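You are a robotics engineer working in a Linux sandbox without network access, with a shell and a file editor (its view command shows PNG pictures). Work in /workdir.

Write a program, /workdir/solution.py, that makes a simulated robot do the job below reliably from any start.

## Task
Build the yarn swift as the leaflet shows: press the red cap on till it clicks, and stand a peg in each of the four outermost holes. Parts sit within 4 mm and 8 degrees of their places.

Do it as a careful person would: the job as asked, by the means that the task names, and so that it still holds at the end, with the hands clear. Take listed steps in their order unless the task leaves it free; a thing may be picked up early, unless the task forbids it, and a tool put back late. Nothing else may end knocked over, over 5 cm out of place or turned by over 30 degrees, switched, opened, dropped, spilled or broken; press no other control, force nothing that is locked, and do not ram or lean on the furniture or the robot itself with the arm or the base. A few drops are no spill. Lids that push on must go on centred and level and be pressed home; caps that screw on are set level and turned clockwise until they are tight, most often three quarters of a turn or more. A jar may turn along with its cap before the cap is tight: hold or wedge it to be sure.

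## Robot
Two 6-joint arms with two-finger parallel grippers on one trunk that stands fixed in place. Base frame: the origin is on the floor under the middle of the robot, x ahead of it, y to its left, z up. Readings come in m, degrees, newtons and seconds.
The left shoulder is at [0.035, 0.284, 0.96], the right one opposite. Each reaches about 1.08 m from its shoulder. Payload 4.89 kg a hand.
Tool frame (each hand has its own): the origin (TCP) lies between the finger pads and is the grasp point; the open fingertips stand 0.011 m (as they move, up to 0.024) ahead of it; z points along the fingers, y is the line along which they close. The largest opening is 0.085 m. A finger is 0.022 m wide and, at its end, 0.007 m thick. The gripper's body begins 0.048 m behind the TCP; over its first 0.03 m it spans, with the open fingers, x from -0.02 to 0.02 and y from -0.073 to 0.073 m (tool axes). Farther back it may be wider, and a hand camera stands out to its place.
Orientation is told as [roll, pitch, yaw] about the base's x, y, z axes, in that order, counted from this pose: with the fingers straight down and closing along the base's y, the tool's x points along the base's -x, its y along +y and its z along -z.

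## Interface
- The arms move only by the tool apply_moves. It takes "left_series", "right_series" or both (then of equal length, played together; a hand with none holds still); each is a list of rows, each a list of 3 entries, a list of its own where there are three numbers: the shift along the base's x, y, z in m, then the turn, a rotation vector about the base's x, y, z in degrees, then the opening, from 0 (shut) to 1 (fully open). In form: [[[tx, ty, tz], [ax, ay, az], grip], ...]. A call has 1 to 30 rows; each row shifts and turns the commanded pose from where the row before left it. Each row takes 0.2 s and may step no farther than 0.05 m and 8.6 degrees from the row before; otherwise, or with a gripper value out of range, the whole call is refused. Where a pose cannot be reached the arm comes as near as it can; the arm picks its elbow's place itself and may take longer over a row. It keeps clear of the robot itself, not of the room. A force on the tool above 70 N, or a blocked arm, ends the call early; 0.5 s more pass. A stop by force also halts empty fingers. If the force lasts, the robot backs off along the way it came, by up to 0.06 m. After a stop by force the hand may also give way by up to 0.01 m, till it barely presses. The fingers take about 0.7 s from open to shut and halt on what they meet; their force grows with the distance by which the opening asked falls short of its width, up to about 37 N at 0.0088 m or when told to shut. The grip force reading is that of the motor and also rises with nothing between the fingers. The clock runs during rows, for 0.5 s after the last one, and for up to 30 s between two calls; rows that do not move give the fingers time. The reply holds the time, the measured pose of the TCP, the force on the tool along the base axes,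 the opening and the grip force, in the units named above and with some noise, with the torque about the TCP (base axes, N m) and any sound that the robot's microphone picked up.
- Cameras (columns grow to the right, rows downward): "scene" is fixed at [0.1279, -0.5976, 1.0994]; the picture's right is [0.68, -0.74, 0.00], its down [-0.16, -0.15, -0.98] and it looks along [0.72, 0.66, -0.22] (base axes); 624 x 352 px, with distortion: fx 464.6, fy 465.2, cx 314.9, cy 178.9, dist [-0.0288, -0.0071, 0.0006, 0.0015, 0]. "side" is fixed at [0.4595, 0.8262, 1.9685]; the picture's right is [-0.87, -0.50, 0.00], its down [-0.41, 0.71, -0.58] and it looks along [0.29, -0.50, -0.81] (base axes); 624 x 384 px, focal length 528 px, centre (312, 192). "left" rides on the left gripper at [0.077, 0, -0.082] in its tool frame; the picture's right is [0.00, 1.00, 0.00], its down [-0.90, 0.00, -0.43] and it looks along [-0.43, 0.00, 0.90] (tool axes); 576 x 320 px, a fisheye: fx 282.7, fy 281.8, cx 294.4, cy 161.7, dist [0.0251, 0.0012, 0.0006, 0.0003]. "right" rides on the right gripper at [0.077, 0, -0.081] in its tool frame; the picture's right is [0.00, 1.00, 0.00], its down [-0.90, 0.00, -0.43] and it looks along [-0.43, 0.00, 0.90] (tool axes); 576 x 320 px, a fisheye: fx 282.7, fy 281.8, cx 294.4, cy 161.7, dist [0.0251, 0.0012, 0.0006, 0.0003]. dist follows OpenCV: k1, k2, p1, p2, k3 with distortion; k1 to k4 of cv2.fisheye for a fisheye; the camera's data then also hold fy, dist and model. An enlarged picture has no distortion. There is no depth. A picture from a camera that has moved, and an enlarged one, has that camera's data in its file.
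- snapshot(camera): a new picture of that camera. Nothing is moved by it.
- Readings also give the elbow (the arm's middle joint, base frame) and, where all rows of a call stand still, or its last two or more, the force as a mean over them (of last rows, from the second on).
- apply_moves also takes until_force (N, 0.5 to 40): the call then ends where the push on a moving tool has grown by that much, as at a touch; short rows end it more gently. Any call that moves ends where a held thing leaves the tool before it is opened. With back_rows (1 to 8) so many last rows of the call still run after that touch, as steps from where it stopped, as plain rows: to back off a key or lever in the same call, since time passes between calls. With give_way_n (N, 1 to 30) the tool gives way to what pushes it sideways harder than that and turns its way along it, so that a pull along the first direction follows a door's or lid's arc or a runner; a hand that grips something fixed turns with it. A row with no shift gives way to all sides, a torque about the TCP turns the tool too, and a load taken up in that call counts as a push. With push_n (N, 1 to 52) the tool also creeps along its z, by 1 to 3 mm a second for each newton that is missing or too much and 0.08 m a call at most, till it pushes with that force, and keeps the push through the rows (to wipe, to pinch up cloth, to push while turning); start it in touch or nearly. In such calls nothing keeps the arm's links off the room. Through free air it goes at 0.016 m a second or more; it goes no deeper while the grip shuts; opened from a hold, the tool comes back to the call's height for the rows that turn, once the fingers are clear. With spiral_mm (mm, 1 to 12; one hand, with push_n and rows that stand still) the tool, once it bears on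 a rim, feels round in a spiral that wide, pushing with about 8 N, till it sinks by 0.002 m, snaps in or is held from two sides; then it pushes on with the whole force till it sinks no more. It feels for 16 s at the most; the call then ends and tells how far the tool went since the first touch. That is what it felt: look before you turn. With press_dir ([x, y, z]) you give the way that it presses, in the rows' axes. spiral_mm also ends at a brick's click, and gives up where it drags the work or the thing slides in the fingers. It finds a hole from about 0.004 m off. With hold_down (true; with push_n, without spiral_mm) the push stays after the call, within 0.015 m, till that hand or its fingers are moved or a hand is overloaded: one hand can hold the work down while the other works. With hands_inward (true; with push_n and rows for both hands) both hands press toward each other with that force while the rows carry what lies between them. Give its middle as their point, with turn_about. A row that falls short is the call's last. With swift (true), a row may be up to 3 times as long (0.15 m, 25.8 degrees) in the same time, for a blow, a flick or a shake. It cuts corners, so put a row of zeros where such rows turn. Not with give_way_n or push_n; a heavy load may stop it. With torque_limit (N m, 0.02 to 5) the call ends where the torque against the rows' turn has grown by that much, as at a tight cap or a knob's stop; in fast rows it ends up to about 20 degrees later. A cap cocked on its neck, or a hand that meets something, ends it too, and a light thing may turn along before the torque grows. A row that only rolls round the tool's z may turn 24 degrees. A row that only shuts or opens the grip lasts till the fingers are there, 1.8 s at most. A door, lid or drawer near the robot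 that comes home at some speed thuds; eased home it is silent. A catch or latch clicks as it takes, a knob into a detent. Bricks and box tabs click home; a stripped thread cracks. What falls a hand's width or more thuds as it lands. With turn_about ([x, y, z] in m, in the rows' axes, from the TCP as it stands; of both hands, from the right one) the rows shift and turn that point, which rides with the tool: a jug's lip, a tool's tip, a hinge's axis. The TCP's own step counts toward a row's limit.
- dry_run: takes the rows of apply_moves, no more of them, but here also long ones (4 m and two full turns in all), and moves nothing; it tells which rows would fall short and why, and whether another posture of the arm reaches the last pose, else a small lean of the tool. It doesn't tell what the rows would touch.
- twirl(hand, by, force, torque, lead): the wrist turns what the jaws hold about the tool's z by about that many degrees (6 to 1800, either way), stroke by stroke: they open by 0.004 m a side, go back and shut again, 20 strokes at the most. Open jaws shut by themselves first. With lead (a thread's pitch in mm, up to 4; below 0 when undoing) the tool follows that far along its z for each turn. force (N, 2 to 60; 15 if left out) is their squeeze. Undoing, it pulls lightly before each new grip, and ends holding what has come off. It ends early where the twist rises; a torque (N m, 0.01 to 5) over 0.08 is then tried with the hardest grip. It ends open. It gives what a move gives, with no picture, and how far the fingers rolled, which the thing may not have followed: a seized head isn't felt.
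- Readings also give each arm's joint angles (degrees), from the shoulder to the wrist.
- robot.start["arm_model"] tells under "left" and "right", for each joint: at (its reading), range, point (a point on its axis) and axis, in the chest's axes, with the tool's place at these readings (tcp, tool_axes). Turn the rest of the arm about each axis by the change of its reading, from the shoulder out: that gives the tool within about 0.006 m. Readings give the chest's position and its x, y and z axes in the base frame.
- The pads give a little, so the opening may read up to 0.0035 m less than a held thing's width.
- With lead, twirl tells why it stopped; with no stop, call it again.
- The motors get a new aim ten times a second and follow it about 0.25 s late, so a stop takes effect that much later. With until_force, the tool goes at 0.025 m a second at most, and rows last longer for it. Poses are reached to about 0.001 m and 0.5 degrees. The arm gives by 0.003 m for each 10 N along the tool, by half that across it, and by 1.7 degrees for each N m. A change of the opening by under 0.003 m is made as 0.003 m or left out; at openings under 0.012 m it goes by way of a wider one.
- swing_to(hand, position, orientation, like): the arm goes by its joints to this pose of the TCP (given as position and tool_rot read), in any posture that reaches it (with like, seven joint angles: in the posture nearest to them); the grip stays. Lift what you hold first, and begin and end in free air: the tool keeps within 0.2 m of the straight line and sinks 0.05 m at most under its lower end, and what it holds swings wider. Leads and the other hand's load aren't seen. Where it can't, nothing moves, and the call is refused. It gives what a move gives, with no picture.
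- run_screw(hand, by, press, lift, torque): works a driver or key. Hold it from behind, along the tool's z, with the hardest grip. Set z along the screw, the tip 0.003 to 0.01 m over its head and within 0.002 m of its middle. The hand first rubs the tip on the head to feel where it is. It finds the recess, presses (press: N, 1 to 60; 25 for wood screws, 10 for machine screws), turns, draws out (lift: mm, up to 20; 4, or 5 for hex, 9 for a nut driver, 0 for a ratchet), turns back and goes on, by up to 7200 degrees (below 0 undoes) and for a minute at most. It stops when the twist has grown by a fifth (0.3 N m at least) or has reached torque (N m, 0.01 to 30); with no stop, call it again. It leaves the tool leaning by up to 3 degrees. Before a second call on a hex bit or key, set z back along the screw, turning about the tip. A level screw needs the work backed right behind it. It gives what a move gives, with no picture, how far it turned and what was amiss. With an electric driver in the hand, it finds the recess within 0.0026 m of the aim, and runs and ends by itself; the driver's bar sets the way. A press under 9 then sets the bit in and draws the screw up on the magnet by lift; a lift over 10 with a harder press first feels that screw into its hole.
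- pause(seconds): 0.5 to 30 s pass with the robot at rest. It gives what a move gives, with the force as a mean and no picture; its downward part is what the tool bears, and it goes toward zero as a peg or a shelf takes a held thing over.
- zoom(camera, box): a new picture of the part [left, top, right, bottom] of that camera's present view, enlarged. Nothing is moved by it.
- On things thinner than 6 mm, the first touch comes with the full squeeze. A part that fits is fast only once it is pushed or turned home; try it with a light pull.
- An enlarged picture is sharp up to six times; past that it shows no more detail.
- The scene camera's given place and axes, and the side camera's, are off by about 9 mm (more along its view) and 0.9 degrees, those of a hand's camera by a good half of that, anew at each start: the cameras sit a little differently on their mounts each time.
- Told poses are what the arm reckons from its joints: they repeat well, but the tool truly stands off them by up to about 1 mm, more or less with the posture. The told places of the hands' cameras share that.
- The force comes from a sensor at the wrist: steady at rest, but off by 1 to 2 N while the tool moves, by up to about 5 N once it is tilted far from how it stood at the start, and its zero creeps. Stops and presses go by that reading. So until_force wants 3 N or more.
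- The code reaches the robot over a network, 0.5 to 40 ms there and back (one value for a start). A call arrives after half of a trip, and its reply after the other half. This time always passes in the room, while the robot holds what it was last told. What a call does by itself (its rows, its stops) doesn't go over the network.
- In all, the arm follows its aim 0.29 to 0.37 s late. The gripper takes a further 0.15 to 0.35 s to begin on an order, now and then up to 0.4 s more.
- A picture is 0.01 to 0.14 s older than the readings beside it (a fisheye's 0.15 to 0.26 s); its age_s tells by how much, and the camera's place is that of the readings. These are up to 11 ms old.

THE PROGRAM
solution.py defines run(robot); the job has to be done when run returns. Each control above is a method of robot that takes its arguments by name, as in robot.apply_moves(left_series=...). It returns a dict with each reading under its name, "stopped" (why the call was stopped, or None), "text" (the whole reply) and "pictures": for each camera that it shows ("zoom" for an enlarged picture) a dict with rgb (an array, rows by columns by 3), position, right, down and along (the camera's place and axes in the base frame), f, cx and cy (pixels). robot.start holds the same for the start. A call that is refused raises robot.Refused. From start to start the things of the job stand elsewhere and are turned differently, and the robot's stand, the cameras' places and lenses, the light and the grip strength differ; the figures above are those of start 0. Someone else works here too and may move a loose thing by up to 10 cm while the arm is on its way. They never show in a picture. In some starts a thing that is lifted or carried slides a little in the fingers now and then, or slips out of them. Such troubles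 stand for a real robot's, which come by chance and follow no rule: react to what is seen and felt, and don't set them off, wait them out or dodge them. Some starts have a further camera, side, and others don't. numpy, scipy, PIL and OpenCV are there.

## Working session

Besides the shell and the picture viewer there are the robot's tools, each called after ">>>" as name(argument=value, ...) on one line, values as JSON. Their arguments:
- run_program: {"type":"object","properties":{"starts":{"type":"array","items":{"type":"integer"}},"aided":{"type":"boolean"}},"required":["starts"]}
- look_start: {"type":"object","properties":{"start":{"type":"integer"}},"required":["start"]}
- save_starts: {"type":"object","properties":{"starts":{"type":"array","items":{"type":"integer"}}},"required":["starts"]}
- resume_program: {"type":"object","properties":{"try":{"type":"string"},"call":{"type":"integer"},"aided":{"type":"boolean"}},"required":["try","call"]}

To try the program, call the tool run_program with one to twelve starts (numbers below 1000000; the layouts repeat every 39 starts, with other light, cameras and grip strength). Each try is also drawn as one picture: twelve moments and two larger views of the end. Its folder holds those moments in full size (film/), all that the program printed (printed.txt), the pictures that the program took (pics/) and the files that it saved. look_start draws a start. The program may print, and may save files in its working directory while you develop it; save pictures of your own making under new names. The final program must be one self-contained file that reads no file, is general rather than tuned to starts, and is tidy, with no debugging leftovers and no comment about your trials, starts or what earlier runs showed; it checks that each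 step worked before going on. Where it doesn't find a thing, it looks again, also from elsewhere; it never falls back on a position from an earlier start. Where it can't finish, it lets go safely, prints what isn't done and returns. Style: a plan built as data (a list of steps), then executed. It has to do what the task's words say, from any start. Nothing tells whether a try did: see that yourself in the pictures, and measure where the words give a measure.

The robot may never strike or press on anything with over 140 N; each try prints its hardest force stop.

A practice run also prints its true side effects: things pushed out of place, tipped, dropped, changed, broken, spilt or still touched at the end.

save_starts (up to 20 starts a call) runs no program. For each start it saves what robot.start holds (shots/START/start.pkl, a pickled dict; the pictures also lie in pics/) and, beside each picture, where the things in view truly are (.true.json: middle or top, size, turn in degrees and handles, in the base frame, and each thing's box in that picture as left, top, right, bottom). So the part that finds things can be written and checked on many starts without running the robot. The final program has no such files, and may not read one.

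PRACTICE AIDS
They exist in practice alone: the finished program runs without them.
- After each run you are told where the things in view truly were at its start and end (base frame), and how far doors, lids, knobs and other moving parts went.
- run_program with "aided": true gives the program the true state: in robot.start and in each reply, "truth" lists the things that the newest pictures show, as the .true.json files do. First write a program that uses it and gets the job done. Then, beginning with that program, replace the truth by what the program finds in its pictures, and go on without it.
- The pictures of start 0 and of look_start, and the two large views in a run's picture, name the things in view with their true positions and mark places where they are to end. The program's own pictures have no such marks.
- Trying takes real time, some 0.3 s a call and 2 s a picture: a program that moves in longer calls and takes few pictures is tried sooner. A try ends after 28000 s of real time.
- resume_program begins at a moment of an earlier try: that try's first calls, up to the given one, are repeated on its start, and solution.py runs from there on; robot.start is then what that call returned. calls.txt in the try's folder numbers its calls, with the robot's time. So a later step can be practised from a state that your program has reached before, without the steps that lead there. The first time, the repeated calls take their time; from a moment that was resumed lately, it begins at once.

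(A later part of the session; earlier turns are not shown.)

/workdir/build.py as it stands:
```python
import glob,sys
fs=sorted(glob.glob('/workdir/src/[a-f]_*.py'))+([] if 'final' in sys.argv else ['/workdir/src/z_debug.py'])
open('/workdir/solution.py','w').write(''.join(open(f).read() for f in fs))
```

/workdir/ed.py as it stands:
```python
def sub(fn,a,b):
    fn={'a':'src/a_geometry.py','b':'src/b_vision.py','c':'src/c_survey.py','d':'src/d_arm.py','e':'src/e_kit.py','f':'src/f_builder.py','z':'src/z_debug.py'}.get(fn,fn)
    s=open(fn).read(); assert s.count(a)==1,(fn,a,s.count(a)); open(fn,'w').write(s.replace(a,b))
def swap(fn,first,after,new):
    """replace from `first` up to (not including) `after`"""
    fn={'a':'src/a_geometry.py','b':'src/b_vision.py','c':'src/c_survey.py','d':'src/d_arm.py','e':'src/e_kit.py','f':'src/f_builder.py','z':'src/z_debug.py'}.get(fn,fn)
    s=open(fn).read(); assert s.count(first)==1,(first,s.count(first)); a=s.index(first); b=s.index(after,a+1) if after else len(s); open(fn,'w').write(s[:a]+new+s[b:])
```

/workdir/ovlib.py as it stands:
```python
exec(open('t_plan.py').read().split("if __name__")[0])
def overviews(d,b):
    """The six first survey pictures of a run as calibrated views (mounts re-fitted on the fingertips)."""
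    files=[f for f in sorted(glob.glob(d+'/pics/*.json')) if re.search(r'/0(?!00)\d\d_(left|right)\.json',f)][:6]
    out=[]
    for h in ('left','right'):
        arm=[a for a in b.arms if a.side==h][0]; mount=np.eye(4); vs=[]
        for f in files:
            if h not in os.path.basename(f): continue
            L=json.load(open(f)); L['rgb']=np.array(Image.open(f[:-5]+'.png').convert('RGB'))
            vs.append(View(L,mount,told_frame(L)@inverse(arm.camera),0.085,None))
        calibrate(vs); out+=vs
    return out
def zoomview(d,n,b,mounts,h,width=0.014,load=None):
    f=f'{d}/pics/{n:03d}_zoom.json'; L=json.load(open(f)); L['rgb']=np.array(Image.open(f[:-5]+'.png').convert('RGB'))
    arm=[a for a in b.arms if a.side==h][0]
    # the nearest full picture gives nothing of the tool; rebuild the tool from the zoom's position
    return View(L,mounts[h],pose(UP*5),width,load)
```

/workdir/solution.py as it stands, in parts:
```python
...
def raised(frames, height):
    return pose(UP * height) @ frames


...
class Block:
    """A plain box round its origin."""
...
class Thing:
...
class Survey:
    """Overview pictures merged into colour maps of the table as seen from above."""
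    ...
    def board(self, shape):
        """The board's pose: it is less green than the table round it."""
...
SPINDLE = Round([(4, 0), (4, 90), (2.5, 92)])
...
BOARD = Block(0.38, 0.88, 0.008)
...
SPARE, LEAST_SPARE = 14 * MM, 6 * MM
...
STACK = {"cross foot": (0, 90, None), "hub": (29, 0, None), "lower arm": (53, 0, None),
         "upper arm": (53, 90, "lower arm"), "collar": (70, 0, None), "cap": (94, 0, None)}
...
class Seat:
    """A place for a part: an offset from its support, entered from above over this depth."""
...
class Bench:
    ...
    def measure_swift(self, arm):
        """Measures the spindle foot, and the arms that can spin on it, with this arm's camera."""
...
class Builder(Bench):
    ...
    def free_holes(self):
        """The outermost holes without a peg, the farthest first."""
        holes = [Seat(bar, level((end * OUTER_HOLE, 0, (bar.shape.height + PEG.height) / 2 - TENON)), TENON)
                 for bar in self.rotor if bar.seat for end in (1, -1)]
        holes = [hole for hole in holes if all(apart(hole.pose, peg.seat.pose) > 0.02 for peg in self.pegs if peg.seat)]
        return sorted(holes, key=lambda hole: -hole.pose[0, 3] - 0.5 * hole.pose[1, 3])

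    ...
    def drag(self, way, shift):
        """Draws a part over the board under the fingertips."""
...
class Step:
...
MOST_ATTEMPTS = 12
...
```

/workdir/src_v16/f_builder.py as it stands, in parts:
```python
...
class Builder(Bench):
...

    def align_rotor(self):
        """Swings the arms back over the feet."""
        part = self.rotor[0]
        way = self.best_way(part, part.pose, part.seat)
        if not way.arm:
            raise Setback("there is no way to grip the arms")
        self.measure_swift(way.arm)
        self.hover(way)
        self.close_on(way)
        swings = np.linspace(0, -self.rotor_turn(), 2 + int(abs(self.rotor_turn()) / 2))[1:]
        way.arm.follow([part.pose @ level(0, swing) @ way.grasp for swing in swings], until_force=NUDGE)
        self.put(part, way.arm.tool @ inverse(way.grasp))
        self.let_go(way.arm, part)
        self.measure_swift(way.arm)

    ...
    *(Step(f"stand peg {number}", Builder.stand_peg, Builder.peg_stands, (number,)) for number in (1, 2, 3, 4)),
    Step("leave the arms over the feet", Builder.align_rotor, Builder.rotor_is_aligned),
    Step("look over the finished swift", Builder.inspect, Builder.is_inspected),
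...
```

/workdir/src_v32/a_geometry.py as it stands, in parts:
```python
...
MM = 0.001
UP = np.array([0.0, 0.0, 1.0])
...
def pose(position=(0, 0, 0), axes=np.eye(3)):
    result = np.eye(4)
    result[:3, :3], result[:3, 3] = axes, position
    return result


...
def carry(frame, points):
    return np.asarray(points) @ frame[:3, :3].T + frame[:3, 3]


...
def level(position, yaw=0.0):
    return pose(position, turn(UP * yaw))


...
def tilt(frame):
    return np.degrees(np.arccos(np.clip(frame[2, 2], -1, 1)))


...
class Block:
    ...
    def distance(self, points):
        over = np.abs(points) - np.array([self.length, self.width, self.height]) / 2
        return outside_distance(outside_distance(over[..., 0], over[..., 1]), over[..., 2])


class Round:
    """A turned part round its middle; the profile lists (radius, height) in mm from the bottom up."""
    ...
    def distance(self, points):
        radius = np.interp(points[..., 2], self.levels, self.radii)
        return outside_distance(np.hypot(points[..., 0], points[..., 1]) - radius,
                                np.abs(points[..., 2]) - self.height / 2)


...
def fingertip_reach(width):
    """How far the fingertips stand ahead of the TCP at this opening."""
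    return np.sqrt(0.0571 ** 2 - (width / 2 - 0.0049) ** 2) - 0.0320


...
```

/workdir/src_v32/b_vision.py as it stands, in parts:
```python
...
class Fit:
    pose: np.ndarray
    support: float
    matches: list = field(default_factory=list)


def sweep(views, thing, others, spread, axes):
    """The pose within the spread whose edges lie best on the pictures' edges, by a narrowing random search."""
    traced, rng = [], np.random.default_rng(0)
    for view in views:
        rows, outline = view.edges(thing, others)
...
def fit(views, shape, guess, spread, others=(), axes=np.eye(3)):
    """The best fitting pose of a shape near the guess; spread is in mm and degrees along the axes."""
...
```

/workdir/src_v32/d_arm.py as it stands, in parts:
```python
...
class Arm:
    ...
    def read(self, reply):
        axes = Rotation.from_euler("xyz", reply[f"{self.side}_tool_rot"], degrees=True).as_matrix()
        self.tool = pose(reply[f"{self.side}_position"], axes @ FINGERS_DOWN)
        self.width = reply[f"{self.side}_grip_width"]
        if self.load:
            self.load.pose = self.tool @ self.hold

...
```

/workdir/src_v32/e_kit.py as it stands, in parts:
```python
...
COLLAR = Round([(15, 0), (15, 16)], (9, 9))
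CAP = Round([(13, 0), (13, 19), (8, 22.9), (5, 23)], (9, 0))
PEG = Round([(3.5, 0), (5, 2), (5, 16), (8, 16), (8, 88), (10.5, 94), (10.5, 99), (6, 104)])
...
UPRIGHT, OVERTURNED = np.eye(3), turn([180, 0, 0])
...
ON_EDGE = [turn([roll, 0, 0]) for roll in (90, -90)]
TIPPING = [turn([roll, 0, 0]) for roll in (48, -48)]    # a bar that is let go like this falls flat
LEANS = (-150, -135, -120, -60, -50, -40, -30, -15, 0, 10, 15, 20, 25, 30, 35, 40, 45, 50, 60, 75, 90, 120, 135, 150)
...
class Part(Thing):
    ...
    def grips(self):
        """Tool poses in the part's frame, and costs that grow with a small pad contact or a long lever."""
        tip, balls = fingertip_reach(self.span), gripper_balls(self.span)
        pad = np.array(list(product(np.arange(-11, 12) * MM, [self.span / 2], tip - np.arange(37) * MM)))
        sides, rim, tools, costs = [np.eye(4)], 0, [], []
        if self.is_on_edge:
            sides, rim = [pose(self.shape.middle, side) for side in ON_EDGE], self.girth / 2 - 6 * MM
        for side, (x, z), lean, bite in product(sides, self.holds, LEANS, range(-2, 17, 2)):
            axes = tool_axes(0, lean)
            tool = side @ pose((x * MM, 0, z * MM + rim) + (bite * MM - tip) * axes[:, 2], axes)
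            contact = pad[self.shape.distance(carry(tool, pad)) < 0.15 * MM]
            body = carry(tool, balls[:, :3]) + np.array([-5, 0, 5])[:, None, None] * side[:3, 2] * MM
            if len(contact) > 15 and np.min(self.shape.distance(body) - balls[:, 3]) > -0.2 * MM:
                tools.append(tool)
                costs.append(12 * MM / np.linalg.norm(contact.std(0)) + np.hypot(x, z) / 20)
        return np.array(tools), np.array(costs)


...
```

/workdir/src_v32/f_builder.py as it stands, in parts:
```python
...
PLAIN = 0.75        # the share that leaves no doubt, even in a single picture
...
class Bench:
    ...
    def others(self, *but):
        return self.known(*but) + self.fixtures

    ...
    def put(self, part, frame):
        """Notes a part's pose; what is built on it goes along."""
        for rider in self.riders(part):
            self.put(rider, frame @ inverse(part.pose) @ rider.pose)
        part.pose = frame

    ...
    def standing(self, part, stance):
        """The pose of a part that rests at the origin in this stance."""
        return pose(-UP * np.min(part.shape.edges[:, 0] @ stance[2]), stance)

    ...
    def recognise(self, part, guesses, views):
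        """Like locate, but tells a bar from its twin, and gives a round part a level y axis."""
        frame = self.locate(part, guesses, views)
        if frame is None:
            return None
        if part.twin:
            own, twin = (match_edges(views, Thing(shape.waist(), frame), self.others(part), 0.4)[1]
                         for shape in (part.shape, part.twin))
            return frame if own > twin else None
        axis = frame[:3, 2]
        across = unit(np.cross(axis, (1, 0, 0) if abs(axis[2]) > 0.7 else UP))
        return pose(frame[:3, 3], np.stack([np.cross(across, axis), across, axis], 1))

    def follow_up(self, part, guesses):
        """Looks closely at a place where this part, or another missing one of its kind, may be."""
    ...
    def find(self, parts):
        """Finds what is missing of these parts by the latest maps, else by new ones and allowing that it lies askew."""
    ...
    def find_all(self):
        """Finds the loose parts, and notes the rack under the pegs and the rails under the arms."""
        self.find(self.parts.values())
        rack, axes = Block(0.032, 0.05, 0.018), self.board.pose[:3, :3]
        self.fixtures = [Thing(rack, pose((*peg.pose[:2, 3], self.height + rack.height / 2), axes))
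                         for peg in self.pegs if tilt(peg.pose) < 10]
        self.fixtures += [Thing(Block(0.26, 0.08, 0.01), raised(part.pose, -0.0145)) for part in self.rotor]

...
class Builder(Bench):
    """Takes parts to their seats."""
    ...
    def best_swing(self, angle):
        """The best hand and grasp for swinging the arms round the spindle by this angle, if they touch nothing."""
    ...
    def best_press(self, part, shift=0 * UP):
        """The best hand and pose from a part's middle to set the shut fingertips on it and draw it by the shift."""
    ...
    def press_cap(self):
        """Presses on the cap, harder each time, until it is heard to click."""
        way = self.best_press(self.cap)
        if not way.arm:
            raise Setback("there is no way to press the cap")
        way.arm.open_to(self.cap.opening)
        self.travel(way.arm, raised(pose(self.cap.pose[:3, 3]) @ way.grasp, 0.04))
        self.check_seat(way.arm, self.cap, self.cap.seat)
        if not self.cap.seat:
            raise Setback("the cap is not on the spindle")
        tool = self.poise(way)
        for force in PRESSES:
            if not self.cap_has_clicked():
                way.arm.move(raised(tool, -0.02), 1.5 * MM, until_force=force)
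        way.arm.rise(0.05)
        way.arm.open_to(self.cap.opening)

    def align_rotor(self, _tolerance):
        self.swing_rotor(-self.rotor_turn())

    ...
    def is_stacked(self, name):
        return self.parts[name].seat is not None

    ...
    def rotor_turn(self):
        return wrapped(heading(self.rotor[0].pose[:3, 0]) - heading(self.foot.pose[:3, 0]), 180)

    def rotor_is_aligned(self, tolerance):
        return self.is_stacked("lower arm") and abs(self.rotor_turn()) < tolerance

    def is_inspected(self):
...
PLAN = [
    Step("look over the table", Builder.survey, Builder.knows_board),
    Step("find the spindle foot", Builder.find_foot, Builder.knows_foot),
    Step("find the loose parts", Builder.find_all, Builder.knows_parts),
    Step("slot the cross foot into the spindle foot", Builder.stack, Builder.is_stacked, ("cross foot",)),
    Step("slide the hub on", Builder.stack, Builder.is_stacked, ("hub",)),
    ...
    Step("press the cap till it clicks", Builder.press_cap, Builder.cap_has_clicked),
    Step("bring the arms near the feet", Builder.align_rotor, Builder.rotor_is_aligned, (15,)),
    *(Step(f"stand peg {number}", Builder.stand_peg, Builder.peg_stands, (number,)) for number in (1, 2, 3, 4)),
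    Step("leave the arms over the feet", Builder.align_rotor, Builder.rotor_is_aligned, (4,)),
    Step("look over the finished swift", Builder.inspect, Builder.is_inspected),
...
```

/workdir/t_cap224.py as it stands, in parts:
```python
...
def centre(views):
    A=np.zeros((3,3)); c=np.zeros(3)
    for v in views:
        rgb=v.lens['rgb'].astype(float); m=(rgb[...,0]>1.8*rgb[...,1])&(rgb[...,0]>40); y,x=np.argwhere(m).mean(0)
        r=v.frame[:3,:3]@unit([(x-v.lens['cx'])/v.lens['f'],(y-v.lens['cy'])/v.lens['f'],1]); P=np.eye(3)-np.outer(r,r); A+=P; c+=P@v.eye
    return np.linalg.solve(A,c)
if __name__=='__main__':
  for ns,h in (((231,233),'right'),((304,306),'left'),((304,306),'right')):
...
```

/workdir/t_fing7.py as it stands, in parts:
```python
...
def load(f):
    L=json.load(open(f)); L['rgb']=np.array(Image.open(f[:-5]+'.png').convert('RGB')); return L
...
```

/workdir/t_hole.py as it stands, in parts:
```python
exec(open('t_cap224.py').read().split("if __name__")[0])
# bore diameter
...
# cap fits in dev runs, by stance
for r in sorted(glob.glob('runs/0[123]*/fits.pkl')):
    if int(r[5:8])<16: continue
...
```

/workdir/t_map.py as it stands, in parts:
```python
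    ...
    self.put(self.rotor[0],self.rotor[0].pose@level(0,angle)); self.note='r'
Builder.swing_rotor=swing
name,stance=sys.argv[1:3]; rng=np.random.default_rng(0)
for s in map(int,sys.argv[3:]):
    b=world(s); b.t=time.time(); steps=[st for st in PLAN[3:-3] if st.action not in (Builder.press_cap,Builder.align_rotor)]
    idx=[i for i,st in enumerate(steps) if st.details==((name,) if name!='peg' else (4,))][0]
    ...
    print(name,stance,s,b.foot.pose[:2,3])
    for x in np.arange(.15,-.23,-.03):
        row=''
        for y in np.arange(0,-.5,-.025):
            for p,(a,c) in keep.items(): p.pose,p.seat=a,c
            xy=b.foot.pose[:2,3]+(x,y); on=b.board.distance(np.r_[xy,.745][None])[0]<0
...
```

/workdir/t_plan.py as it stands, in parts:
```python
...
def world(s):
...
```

```bash
cd /workdir && cat > tmp/edit3.py <<'EOF'
from ed import *
sub('e',"CAP = Round([(13, 0), (13, 19), (8, 22.9), (5, 23)], (9, 0))","CAP = Round([(13, 0), (13, 19), (8, 22.9), (5, 23)], (8.3, 0))")
sub('b',"""    matches: list = field(default_factory=list)
""","""    matches: list = field(default_factory=list)

    def rim_share(self):
        \"\"\"For a bored round part: the share of its bore's rim that the pictures show where the fit expects it.\"\"\"
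        rim = [clarity[np.hypot(*points[:, :2].T) < 4.6 * MM] for _, points, _, _, clarity in self.matches]
        return sum(np.count_nonzero(seen) for seen in rim) / max(sum(map(len, rim)), 20)
""")
EOF
PYTHONPATH=. python3 tmp/edit3.py && cat > t_hole2.py <<'EOF'
exec(open('t_cap224.py').read().split("if __name__")[0])
FLIP=level((0,0,-4*MM))@pose(0,OVERTURNED)
def both(views,P,others,tag):
    out=[]
    for g in (P,P@FLIP):
        f=fit(views,CAP,g,(8,8,8,11,11,.1),others,g[:3,:3]); out.append(f"tilt {tilt(f.pose):3.0f} sup {f.support:.2f} rim {f.rim_share():.2f}")
    print(tag,' | '.join(out),flush=True)
k=int(sys.argv[1])
if k==0:
  for ns,h in (((231,233),'right'),((304,306),'left')):
    views=[zoomview(d,n,b,mounts,h) for n in ns]; c=centre(views); both(views,level((*c[:2],c[2]-.0135))@b.standing(b.cap,OVERTURNED),[],'over 224')
for r in sorted(glob.glob('runs/0[123]*/fits.pkl'))[k::2]:
    if int(r[5:8])<16: continue
    F=pickle.load(open(r,'rb')); idx=[i for i,f in enumerate(F) if f['shape']=='CAP' and len(f['views'])==2 and f['support']>.75]
    groups={}
    for i in idx: groups.setdefault(tuple(v['lens']['n'] for v in F[i]['views']),[]).append(i)
    if not groups: continue
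    R=Run(r[:-9])
    for g in list(groups.values())[:3]:
        i=max(g,key=lambda i:F[i]['support'])
        try: a=R.fit(i); both(a['views'],F[i]['pose'],a['others'],f"{r[5:-9]} {i}")
        except Exception as e: print(r,'ERR',repr(e)[:50])
EOF
export OMP_NUM_THREADS=1 OPENBLAS_NUM_THREADS=1; (python3 t_hole2.py 0 > tmp/h0.txt 2>&1 & python3 t_hole2.py 1 > tmp/h1.txt 2>&1; wait); cat tmp/h0.txt tmp/h1.txt > tmp/h.txt; wc -l tmp/h.txt; grep -v "^[0-9_a-z]* [0-9]* tilt  [ 12][0-9] " tmp/h.txt; echo upright, worst flipped rims:; grep "^[0-9_a-z]* [0-9]* tilt  [ 12][0-9] " tmp/h.txt | sort -k15 -n -r | head -6
```

```text
126 tmp/h.txt
over 224 tilt 180 sup 0.98 rim 1.00 | tilt   0 sup 0.98 rim 0.00
over 224 tilt 180 sup 0.99 rim 1.00 | tilt   0 sup 0.98 rim 0.00
016_start41 22 tilt  90 sup 0.96 rim 1.00 | tilt  90 sup 0.59 rim 0.00
016_start45 20 tilt 180 sup 0.81 rim 0.41 | tilt   0 sup 0.99 rim 0.00
018_start80 24 tilt  90 sup 0.95 rim 1.00 | tilt  90 sup 0.56 rim 0.00
018_start80 81 tilt  90 sup 0.93 rim 0.89 | tilt  91 sup 0.82 rim 0.00
019_start97 25 tilt  89 sup 0.98 rim 0.00 | tilt  90 sup 0.53 rim 0.14
019_start97 128 tilt  90 sup 0.97 rim 0.00 | tilt  90 sup 0.65 rim 0.18
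019_start97 218 tilt  90 sup 0.96 rim 0.00 | tilt  90 sup 0.61 rim 0.25
020_start165 83 tilt  90 sup 0.96 rim 0.00 | tilt  90 sup 0.61 rim 0.00
022_start136 26 tilt  89 sup 0.95 rim 0.00 | tilt  90 sup 0.57 rim 0.00
028_start197 22 tilt  91 sup 0.91 rim 1.00 | tilt  95 sup 0.42 rim 0.04
020_start158 24 tilt  89 sup 0.94 rim 1.00 | tilt  92 sup 0.55 rim 0.00
021_start119 23 tilt  90 sup 0.98 rim 1.00 | tilt  90 sup 0.57 rim 0.00
023_start41 22 tilt  90 sup 0.97 rim 1.00 | tilt  90 sup 0.61 rim 0.00
024_start41 22 tilt  90 sup 0.98 rim 1.00 | tilt  90 sup 0.63 rim 0.00
028_start175 25 tilt  90 sup 0.95 rim 0.00 | tilt  93 sup 0.44 rim 0.00
035_start214 25 tilt  90 sup 0.97 rim 0.00 | tilt  89 sup 0.57 rim 0.00
upright, worst flipped rims:
020_start159 31 tilt   1 sup 0.98 rim 0.00 | tilt 179 sup 0.83 rim 0.50
018_start79 20 tilt   0 sup 0.98 rim 0.00 | tilt 180 sup 0.84 rim 0.48
031_start31 1547 tilt   0 sup 0.98 rim 0.00 | tilt 180 sup 0.81 rim 0.46
024_start45 19 tilt   0 sup 1.00 rim 0.00 | tilt 180 sup 0.83 rim 0.46
017_start45 19 tilt   0 sup 0.99 rim 0.00 | tilt 180 sup 0.81 rim 0.46
020_start165 19 tilt   0 sup 0.97 rim 0.00 | tilt 180 sup 0.84 rim 0.45
```

```bash
cd /workdir && cat > t_marg.py <<'EOF'
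exec(open('t_plan.py').read().split("if __name__")[0])
import io,contextlib
def margin(part,tool):
    tip=fingertip_reach(part.span)
    pad=np.array(list(product(np.arange(-11,12)*MM,[part.span/2],tip-np.arange(37)*MM)))
    c=pad[part.shape.distance(carry(tool,pad))<0.15*MM]
    return round(np.minimum(tip-c[:,2],11*MM-np.abs(c[:,0])).max()/MM)
seen=Counter(); _fake=fake
def fake2(self,way):
    seen[(way.part.name.split()[0] if 'peg' in way.part.name else way.part.name,'lying' if 30<tilt(way.part.pose)<150 else 'up',margin(way.part,way.grasp),'rest' if way.seat.support is self.board else '')]+=1; _fake(self,way)
Builder.transfer=fake2; Builder.lose=lambda s,p:None
Builder.swing_rotor=lambda s,a:s.put(s.rotor[0],s.rotor[0].pose@level(0,a))
for s in map(int,sys.argv[1:]):
    b=world(s); b.t=time.time(); steps=[st for st in PLAN[3:-3] if st.action in (Builder.stack,Builder.stand_peg)]
    with contextlib.redirect_stdout(io.StringIO()):
        for st in steps:
            for _ in range(4):
                try:
                    if not st.is_done(b,*st.details): st.action(b,*st.details)
                except Setback as e: seen[('FAIL',s,str(e))]+=1; break
for k in sorted(seen,key=str): print(k,seen[k],end='; ')
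print()
EOF
export OMP_NUM_THREADS=1 OPENBLAS_NUM_THREADS=1; time (python3 t_marg.py $(seq 0 2 38) > tmp/m0.txt 2>&1 & python3 t_marg.py $(seq 1 2 38) > tmp/m1.txt 2>&1; wait); cat tmp/m0.txt tmp/m1.txt | tr -d "'"
```

```text
(cap, lying, 3, rest) 1; (cap, lying, 8, ) 2; (cap, up, 10, ) 2; (cap, up, 11, ) 15; (cap, up, 6, ) 1; (collar, up, 10, ) 2; (collar, up, 11, ) 16; (collar, up, 8, ) 1; (collar, up, 9, ) 1; (cross foot, up, 11, ) 20; (hub, up, 11, ) 19; (hub, up, 8, ) 1; (lower arm, up, 11, ) 20; (peg, up, 11, ) 80; (upper arm, up, 11, ) 20; 
<string>:16: RuntimeWarning: invalid value encountered in arccos
(cap, lying, 4, rest) 1; (cap, lying, 8, ) 1; (cap, up, 10, ) 1; (cap, up, 11, ) 17; (collar, lying, 11, ) 1; (collar, up, 10, ) 5; (collar, up, 11, ) 12; (collar, up, 8, ) 1; (cross foot, up, 11, ) 19; (hub, up, 11, ) 19; (lower arm, up, 11, ) 19; (peg, up, 11, ) 76; (upper arm, up, 10, ) 4; (upper arm, up, 11, ) 15; 
real	4m16.033s
user	7m50.205s
sys	0m7.474s
```

```bash
cd /workdir && cat > tmp/edit4.py <<'EOF'
from ed import *
sub('e','''        """Tool poses in the part's frame, and costs that grow with a small pad contact or a long lever."""''',
'''        """Tool poses in the part's frame, with costs for a long lever and for contact that is small or at an edge."""''')
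sub('e',"""            if len(contact) > 15 and np.min(self.shape.distance(body) - balls[:, 3]) > -0.2 * MM:
                tools.append(tool)
                costs.append(12 * MM / np.linalg.norm(contact.std(0)) + np.hypot(x, z) / 20)
""","""            inset = np.minimum(tip - contact[:, 2], 11 * MM - np.abs(contact[:, 0])).max(initial=0) / MM
            if len(contact) > 15 and inset > 3.5 and np.min(self.shape.distance(body) - balls[:, 3]) > -0.2 * MM:
                tools.append(tool)
                costs.append(12 * MM / np.linalg.norm(contact.std(0)) + max(7 - inset, 0) / 3 + np.hypot(x, z) / 20)
""")
sub('f','''        """Like locate, but tells a bar from its twin, and gives a round part a level y axis."""''',
'''        """Like locate, but tells a bar from its twin and the cap's ends apart; a round part gets a level y axis."""''')
sub('f',"""            return frame if own > twin else None
""","""            return frame if own > twin else None
        if part is self.cap:
            fits = (fit(views, CAP, guess, (3, 3, 3, 3, 3, 0.1), self.others(part), guess[:3, :3])
                    for guess in (frame, frame @ CAP_REVERSED))
            frame = max(fits, key=lambda found: found.support + (found.rim_share() > PLAIN)).pose
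""")
sub('e',"""TIPPING = [""","""CAP_REVERSED = pose(-4 * MM * UP, OVERTURNED)   # end for end, with its wall in the same place
TIPPING = [""")
sub('f','''        way = self.best_press(self.cap)
''','''        self.find(self.parts.values())
        way = self.best_press(self.cap)
''')
sub('f',"    def align_rotor(self, _tolerance):","    def align_rotor(self):")
sub('f','''    def rotor_is_aligned(self, tolerance):
        return self.is_stacked("lower arm") and abs(self.rotor_turn()) < tolerance
''','''    def rotor_is_aligned(self, tolerance=4):
        return self.is_stacked("lower arm") and abs(self.rotor_turn()) < tolerance

    def rotor_is_ready(self):
        """Whether the arms are near the feet, or have to stay where they are until a loose part is dealt with."""
        if not self.is_stacked("lower arm"):
            return False
        return self.rotor_is_aligned(15) or not self.best_swing(-self.rotor_turn()).arm
''')
sub('f','Builder.align_rotor, Builder.rotor_is_aligned, (15,)),','Builder.align_rotor, Builder.rotor_is_ready),')
sub('f','Builder.align_rotor, Builder.rotor_is_aligned, (4,)),','Builder.align_rotor, Builder.rotor_is_aligned),')
EOF
PYTHONPATH=. python3 tmp/edit4.py && awk 'length>120' src/[a-f]*.py; sed -i 's/np.arange(.15,-.23,-.03)/np.arange(.15,-.23,-.06)/; s/np.arange(0,-.5,-.025)/np.arange(0,-.45,-.04)/' t_map.py
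export OMP_NUM_THREADS=1 OPENBLAS_NUM_THREADS=1; time ( (python3 t_marg.py 2 19 20 22 15 21 35; timeout 400 python3 t_map.py cap over 29) > tmp/m0.txt 2>&1 & timeout 500 python3 t_map.py peg lying 35 > tmp/m1.txt 2>&1; wait); cat tmp/m0.txt tmp/m1.txt | tr -d "'" | grep -v Warn
```

```text
(cap, lying, 4, rest) 1; (cap, lying, 5, rest) 1; (cap, lying, 8, ) 3; (cap, up, 11, ) 4; (collar, lying, 11, ) 1; (collar, up, 10, ) 2; (collar, up, 11, ) 4; (cross foot, up, 11, ) 7; (hub, up, 11, ) 7; (lower arm, up, 11, ) 7; (peg, up, 11, ) 28; (upper arm, up, 10, ) 2; (upper arm, up, 11, ) 5; 
cap over 29 [0.83 0.04]
Traceback (most recent call last):
  File "/workdir/t_map.py", line 28, in <module>
    while not st.is_done(b,*st.details) and n<7: st.action(b,*st.details); n+=1
                                                 ~~~~~~~~~^^^^^^^^^^^^^^^
  File "/workdir/src/f_builder.py", line 697, in stack
    self.bring([part], Seat(self.foot, level(UP * height * MM, yaw), depth, self.parts.get(mate)))
    ~~~~~~~~~~^^^^^^^^^^^^^^^^^^^^^^^^^^^^^^^^^^^^^^^^^^^^^^^^^^^^^^^^^^^^^^^^^^^^^^^^^^^^^^^^^^^^
  File "/workdir/src/f_builder.py", line 687, in bring
    if not way.arm and remedy(candidates, seat):
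                       ~~~~~~^^^^^^^^^^^^^^^^^^
  File "/workdir/src/f_builder.py", line 654, in draw_out
    self.drag(way, shift)
    ~~~~~~~~~^^^^^^^^^^^^
  File "/workdir/src/f_builder.py", line 633, in drag
    arm.move(raised(self.poise(way), -5 * MM), 1.2 * MM, until_force=FEATHER)
                    ~~~~~~~~~~^^^^^
  File "/workdir/src/f_builder.py", line 460, in poise
    way.arm.open_to(0)
    ~~~~~~~~~~~~~~~^^^
  File "/workdir/src/d_arm.py", line 152, in open_to
    self.follow([self.aim])
    ~~~~~~~~~~~^^^^^^^^^^^^
  File "/workdir/src/d_arm.py", line 124, in follow
    reply = self.listen(self.robot.apply_moves(**{f"{self.side}_series": rows}, **options))
                        ^^^^^^^^^^^^^^^^^^^^^^
AttributeError: type object R has no attribute apply_moves
peg lying 35 [ 0.89 -0.01]
Traceback (most recent call last):
  File "/workdir/t_map.py", line 28, in <module>
    while not st.is_done(b,*st.details) and n<7: st.action(b,*st.details); n+=1
                                                 ~~~~~~~~~^^^^^^^^^^^^^^^
  File "/workdir/src/f_builder.py", line 700, in stand_peg
    self.bring([peg for peg in self.pegs if not peg.seat], self.free_holes()[0])
    ~~~~~~~~~~^^^^^^^^^^^^^^^^^^^^^^^^^^^^^^^^^^^^^^^^^^^^^^^^^^^^^^^^^^^^^^^^^^
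  File "/workdir/src/f_builder.py", line 687, in bring
    if not way.arm and remedy(candidates, seat):
                       ~~~~~~^^^^^^^^^^^^^^^^^^
  File "/workdir/src/f_builder.py", line 654, in draw_out
    self.drag(way, shift)
    ~~~~~~~~~^^^^^^^^^^^^
  File "/workdir/src/f_builder.py", line 633, in drag
    arm.move(raised(self.poise(way), -5 * MM), 1.2 * MM, until_force=FEATHER)
                    ~~~~~~~~~~^^^^^
  File "/workdir/src/f_builder.py", line 460, in poise
    way.arm.open_to(0)
    ~~~~~~~~~~~~~~~^^^
  File "/workdir/src/d_arm.py", line 152, in open_to
    self.follow([self.aim])
    ~~~~~~~~~~~^^^^^^^^^^^^
  File "/workdir/src/d_arm.py", line 124, in follow
    reply = self.listen(self.robot.apply_moves(**{f"{self.side}_series": rows}, **options))
                        ^^^^^^^^^^^^^^^^^^^^^^
AttributeError: type object R has no attribute apply_moves
real	3m40.392s
user	4m58.403s
sys	0m13.550s
```

```bash
cd /workdir && python3 - <<'EOF'
s=open('t_map.py').read()
s=s.replace("Builder.swing_rotor=swing\n","Builder.swing_rotor=swing\ndef drag(self,way,shift): self.put(way.part,pose(shift)@way.part.pose); self.note='d'\nBuilder.drag=drag\n")
s=s.replace("p.pose,p.seat=a,c","p.pose,p.seat,p.spare=a,c,SPARE")
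open('t_map.py','w').write(s)
EOF
export OMP_NUM_THREADS=1 OPENBLAS_NUM_THREADS=1; (timeout 2400 python3 t_map.py peg lying 35 > tmp/m1.txt 2>&1 &)
cat > hack_state.py <<'EOF'

# ---- DEV: go on from a resumed moment with the swift partly built
_run2=run
def run(robot):
    class R:
        Refused=robot.Refused
        def __getattr__(s,k): return getattr(robot,k)
    r=R(); saved=_pk.load(open('/workdir/shots/%d/start.pkl'%LAYOUT,'rb'))
    r.start=dict(saved); r.start.update(robot.start); r.start.update(robot.pause(seconds=.5))
    r.start['pictures']={s:robot.snapshot(camera=s)['pictures'][s] for s in ('left','right')}
    _run2(r)
def _setup(s):
    s.height=.749; s.foot.pose=level((*FOOT,.763),-45); s.maps=Survey(s.overviews,s.height); s.board.pose=s.maps.board(BOARD)
    for name in list(STACK)[:STACKED]:
        part,(h,yaw,mate)=s.parts[name],STACK[name]
        part.seat=Seat(s.foot,level(UP*h*MM,yaw),SPINDLE.height-h*MM+part.shape.height/2,s.parts.get(mate)); part.pose=part.seat.pose
    if STACKED==6: s.sounds.append('click'); s.cap.pose=raised(s.cap.pose,-.004)
    for peg in s.pegs[:NPEGS]: seat=s.free_holes()[0]; peg.pose=seat.pose; peg.seat=seat
    s.fixtures=[Thing(Block(.032,.05,.018),level((FOOT[0]-.01,FOOT[1]-.225-.05*k,.758))) for k in range(4)]
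    s.measure_swift(s.arms[0])
PLAN[1]=Step('set up',_setup,Builder.knows_foot); PLAN=PLAN[:STEPS]+PLAN[-1:]; MOST_ATTEMPTS=4
EOF
python3 build.py && echo "LAYOUT,FOOT,STACKED,NPEGS,STEPS=29,(.835,.045),5,0,10" >> solution.py && cat hack_state.py >> solution.py
```

```text
(no output)
```

>>> resume_program(try="038_start224", call=175)

```text
start 224: the program ran to its end; ended at 600 s after 89 calls; force stops 0; side effects: none; picture: runs/040_start224/film.png
truly, at the start (base frame, m): cross foot middle [0.825, 0.285, 0.763], turned 0.0 degrees; swift hub middle [0.705, -0.25, 0.764], turned 12.0 degrees; brass collar middle [0.651, -0.325, 0.757], turned -16.0 degrees; swift arm middle [0.85, 0.363, 0.768], turned 0.0 degrees; swift arm middle [0.85, 0.427, 0.768], turned 0.0 degrees; yarn peg middle [0.825, -0.18, 0.803], turned -90.0 degrees; yarn peg middle [0.825, -0.23, 0.803], turned -90.0 degrees; yarn peg middle [0.825, -0.28, 0.803], turned -90.0 degrees; yarn peg middle [0.825, -0.33, 0.803], turned -90.0 degrees; spindle cap middle [0.661, -0.378, 0.76], turned 96.0 degrees; spindle foot middle [0.835, 0.045, 0.802], turned -45.0 degrees; yarn swift project board middle [0.84, 0.045, 0.753], turned -90.0 degrees
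truly, at the end (base frame, m): cross foot middle [0.834, 0.045, 0.763], turned 45.0 degrees; swift hub middle [0.834, 0.044, 0.792], turned 37.0 degrees; brass collar middle [0.835, 0.044, 0.833], turned 44.0 degrees; swift arm middle [0.834, 0.045, 0.816], turned -45.0 degrees; swift arm middle [0.834, 0.044, 0.816], turned 45.0 degrees; yarn peg middle [0.825, -0.18, 0.803], turned -90.0 degrees; yarn peg middle [0.825, -0.23, 0.803], turned -90.0 degrees; yarn peg middle [0.825, -0.28, 0.803], turned -90.0 degrees; yarn peg middle [0.825, -0.33, 0.803], turned -90.0 degrees; spindle cap middle [0.834, 0.045, 0.853], turned 58.0 degrees
The yarn swift is built.
```

```bash
cd /workdir; grep -E "TRANSFER|!!|END|SEEK|PRESS|heard" runs/040_start224/debug.txt | cut -c1-170 | grep -v "END peg" | tail -30; cat tmp/m1.txt
```

```text
[ 431.8 #21] SEEK peg 1 False
[ 449.6 #26] SEEK peg 2 False
[ 457.6 #30] SEEK peg 3 False
[ 466.5 #34] SEEK peg 4 False
[ 475.8 #38] SEEK cap False
[ 485.0 #42] TRANSFER cap left cost 7.5 pick [ 598.37 -277.51  768.79] y-45 l45 seat [837. 222. 762.] real 779
[ 534.1 #58] TRANSFER cap left cost 6.3 pick [834.63 206.93 778.42] y-90 l-40 seat [834.14  44.25 856.88] real 849
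[ 579.4 #76] PRESS_CAP 
[ 591.2 #82]    move left 17 {'until_force': 18} [838.6  40.  890.6] F [-0.8, -0.6, 2.6] T [0.11, -0.01, 0.01] w 0.0 ['heard: snap', 'stopped in row 14 (left hand): TOUCH
[ 599.8 #86] END spindle foot False [834.76  42.93 763.11] yaw -44.8 tilt 0.0
[ 599.8 #86] END cross foot True [834.76  42.93 763.11] yaw 45.2 tilt 0.0
[ 599.8 #86] END lower arm True [834.66  42.88 816.35] yaw -44.7 tilt 0.0
[ 599.8 #86] END upper arm True [834.93  42.61 816.34] yaw 45.4 tilt 0.0
[ 599.8 #86] END hub True [834.76  42.92 792.11] yaw -44.8 tilt 0.0
[ 599.8 #86] END collar True [834.76  42.92 833.11] yaw -44.8 tilt 0.0
[ 599.8 #86] END cap True [834.26  43.78 854.61] yaw -89.6 tilt 0.2
peg lying 35 [ 0.89 -0.01]
 0.15  X X .r1d1 1 2d2 2 1 1d1
 0.09  . . . .r1 2d2 2 1 1 2 2
 0.03  . . . 1 . . . . .d2 . .
-0.03  . . . . 2 . . . . . . .
-0.09  . . . . 2 1 1 1 1 1 1d1
-0.15  1 2 1 2 1 2 1 1 1 1 1d1
-0.21  1 1 1 1 1 1 1 1 1 1 1 1
```

```bash
cd /workdir && ls && python3 build.py final && wc solution.py && awk 'length>120' solution.py | head; diff final_v32.py solution.py
```

```text
build.py
ctx.sh
dev.py
ed.py
exp_cap.py
explib.py
final_v30.py
final_v31.py
final_v32.py
hack_bars.py
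hack_corner.py
hack_drop.py
hack_resume.py
hack_state.py
kin.py
ls_starts.py
mont.py
ovlib.py
pics
runs
shots
show.py
solution.py
src
src_v11
src_v16
src_v19
src_v24
src_v28
src_v31
src_v32
start0
t_ask.py
t_cal.py
t_cal2.py
t_cap224.py
t_col.py
t_det.py
t_dims.py
t_dims2.py
t_drag.py
t_drop.py
t_fing.py
t_fing2.py
t_fing3.py
t_fing4.py
t_fing5.py
t_fing6.py
t_fing7.py
t_hole.py
t_hole2.py
t_ik.py
t_leads.py
t_leads2.py
t_lie.py
t_loc.py
t_loc2.py
t_low.py
t_m31.py
t_map.py
t_marg.py
t_move.py
t_ortho.py
t_pad.py
t_pad2.py
t_plan.py
t_refit.py
t_rel.py
t_shift.py
t_stat.py
t_sup.py
t_wide.py
t_wide31.py
tmp
truth.py
 1788 10899 90085 solution.py
427a428,432
>     def rim_share(self):
>         """For a bored round part: the share of its bore's rim that the pictures show where the fit expects it."""
>         rim = [clarity[np.hypot(*points[:, :2].T) < 4.6 * MM] for _, points, _, _, clarity in self.matches]
>         return sum(np.count_nonzero(seen) for seen in rim) / max(sum(map(len, rim)), 20)
> 
817c822
< CAP = Round([(13, 0), (13, 19), (8, 22.9), (5, 23)], (9, 0))
---
> CAP = Round([(13, 0), (13, 19), (8, 22.9), (5, 23)], (8.3, 0))
831a837
> CAP_REVERSED = pose(-4 * MM * UP, OVERTURNED)   # end for end, with its wall in the same place
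872c878
<         """Tool poses in the part's frame, and costs that grow with a small pad contact or a long lever."""
---
>         """Tool poses in the part's frame, with costs for a long lever and for contact that is small or at an edge."""
883c889,890
<             if len(contact) > 15 and np.min(self.shape.distance(body) - balls[:, 3]) > -0.2 * MM:
---
>             inset = np.minimum(tip - contact[:, 2], 11 * MM - np.abs(contact[:, 0])).max(initial=0) / MM
>             if len(contact) > 15 and inset > 3.5 and np.min(self.shape.distance(body) - balls[:, 3]) > -0.2 * MM:
885c892
<                 costs.append(12 * MM / np.linalg.norm(contact.std(0)) + np.hypot(x, z) / 20)
---
>                 costs.append(12 * MM / np.linalg.norm(contact.std(0)) + max(7 - inset, 0) / 3 + np.hypot(x, z) / 20)
1129c1136
<         """Like locate, but tells a bar from its twin, and gives a round part a level y axis."""
---
>         """Like locate, but tells a bar from its twin and the cap's ends apart; a round part gets a level y axis."""
1136a1144,1147
>         if part is self.cap:
>             fits = (fit(views, CAP, guess, (3, 3, 3, 3, 3, 0.1), self.others(part), guess[:3, :3])
>                     for guess in (frame, frame @ CAP_REVERSED))
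>             frame = max(fits, key=lambda found: found.support + (found.rim_share() > PLAIN)).pose
1631a1643
>         self.find(self.parts.values())
1647c1659
<     def align_rotor(self, _tolerance):
---
>     def align_rotor(self):
1711c1723
<     def rotor_is_aligned(self, tolerance):
---
>     def rotor_is_aligned(self, tolerance=4):
1713a1726,1731
>     def rotor_is_ready(self):
>         """Whether the arms are near the feet, or have to stay where they are until a loose part is dealt with."""
>         if not self.is_stacked("lower arm"):
>             return False
>         return self.rotor_is_aligned(15) or not self.best_swing(-self.rotor_turn()).arm
> 
1742c1760
<     Step("bring the arms near the feet", Builder.align_rotor, Builder.rotor_is_aligned, (15,)),
---
>     Step("bring the arms near the feet", Builder.align_rotor, Builder.rotor_is_ready),
1744c1762
<     Step("leave the arms over the feet", Builder.align_rotor, Builder.rotor_is_aligned, (4,)),
---
>     Step("leave the arms over the feet", Builder.align_rotor, Builder.rotor_is_aligned),
```

```bash
cd /workdir && cp solution.py final_v33.py && rm -rf src_v33 && cp -r src src_v33 && cat hack_state.py && python3 build.py && echo "LAYOUT,FOOT,STACKED,NPEGS,STEPS=35,(.884,-.005),6,3,17" >> solution.py && cat hack_state.py >> solution.py && python3 -c "import solution" && ls runs | tail -8 && sed -n 305,330p runs/038_start230/calls.txt | cut -c1-200
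```

```text
# ---- DEV: go on from a resumed moment with the swift partly built
_run2=run
def run(robot):
    class R:
        Refused=robot.Refused
        def __getattr__(s,k): return getattr(robot,k)
    r=R(); saved=_pk.load(open('/workdir/shots/%d/start.pkl'%LAYOUT,'rb'))
    r.start=dict(saved); r.start.update(robot.start); r.start.update(robot.pause(seconds=.5))
    r.start['pictures']={s:robot.snapshot(camera=s)['pictures'][s] for s in ('left','right')}
    _run2(r)
def _setup(s):
    s.height=.749; s.foot.pose=level((*FOOT,.763),-45); s.maps=Survey(s.overviews,s.height); s.board.pose=s.maps.board(BOARD)
    for name in list(STACK)[:STACKED]:
        part,(h,yaw,mate)=s.parts[name],STACK[name]
        part.seat=Seat(s.foot,level(UP*h*MM,yaw),SPINDLE.height-h*MM+part.shape.height/2,s.parts.get(mate)); part.pose=part.seat.pose
    if STACKED==6: s.sounds.append('click'); s.cap.pose=raised(s.cap.pose,-.004)
    for peg in s.pegs[:NPEGS]: seat=s.free_holes()[0]; peg.pose=seat.pose; peg.seat=seat
    s.fixtures=[Thing(Block(.032,.05,.018),level((FOOT[0]-.01,FOOT[1]-.225-.05*k,.758))) for k in range(4)]
    s.measure_swift(s.arms[0])
PLAN[1]=Step('set up',_setup,Builder.knows_foot); PLAN=PLAN[:STEPS]+PLAN[-1:]; MOST_ATTEMPTS=4
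038_start229
038_start230
038_start231
038_start232
038_start233
038_start234
039_start230
040_start224
305 677.3 s apply_moves
306 677.4 s zoom
307 682.0 s apply_moves
308 683.3 s apply_moves
309 685.4 s apply_moves
310 690.4 s apply_moves
311 690.4 s zoom
312 692.8 s apply_moves
313 696.7 s apply_moves
314 698.0 s apply_moves
315 699.8 s apply_moves
316 700.9 s apply_moves
317 700.9 s zoom
318 708.4 s apply_moves
319 708.4 s zoom
320 711.8 s apply_moves
321 713.4 s apply_moves
322 714.7 s apply_moves
323 716.4 s apply_moves
324 719.3 s apply_moves
325 720.6 s apply_moves
326 720.6 s zoom
327 723.9 s apply_moves
328 725.4 s apply_moves
329 727.1 s apply_moves
330 729.0 s apply_moves
```

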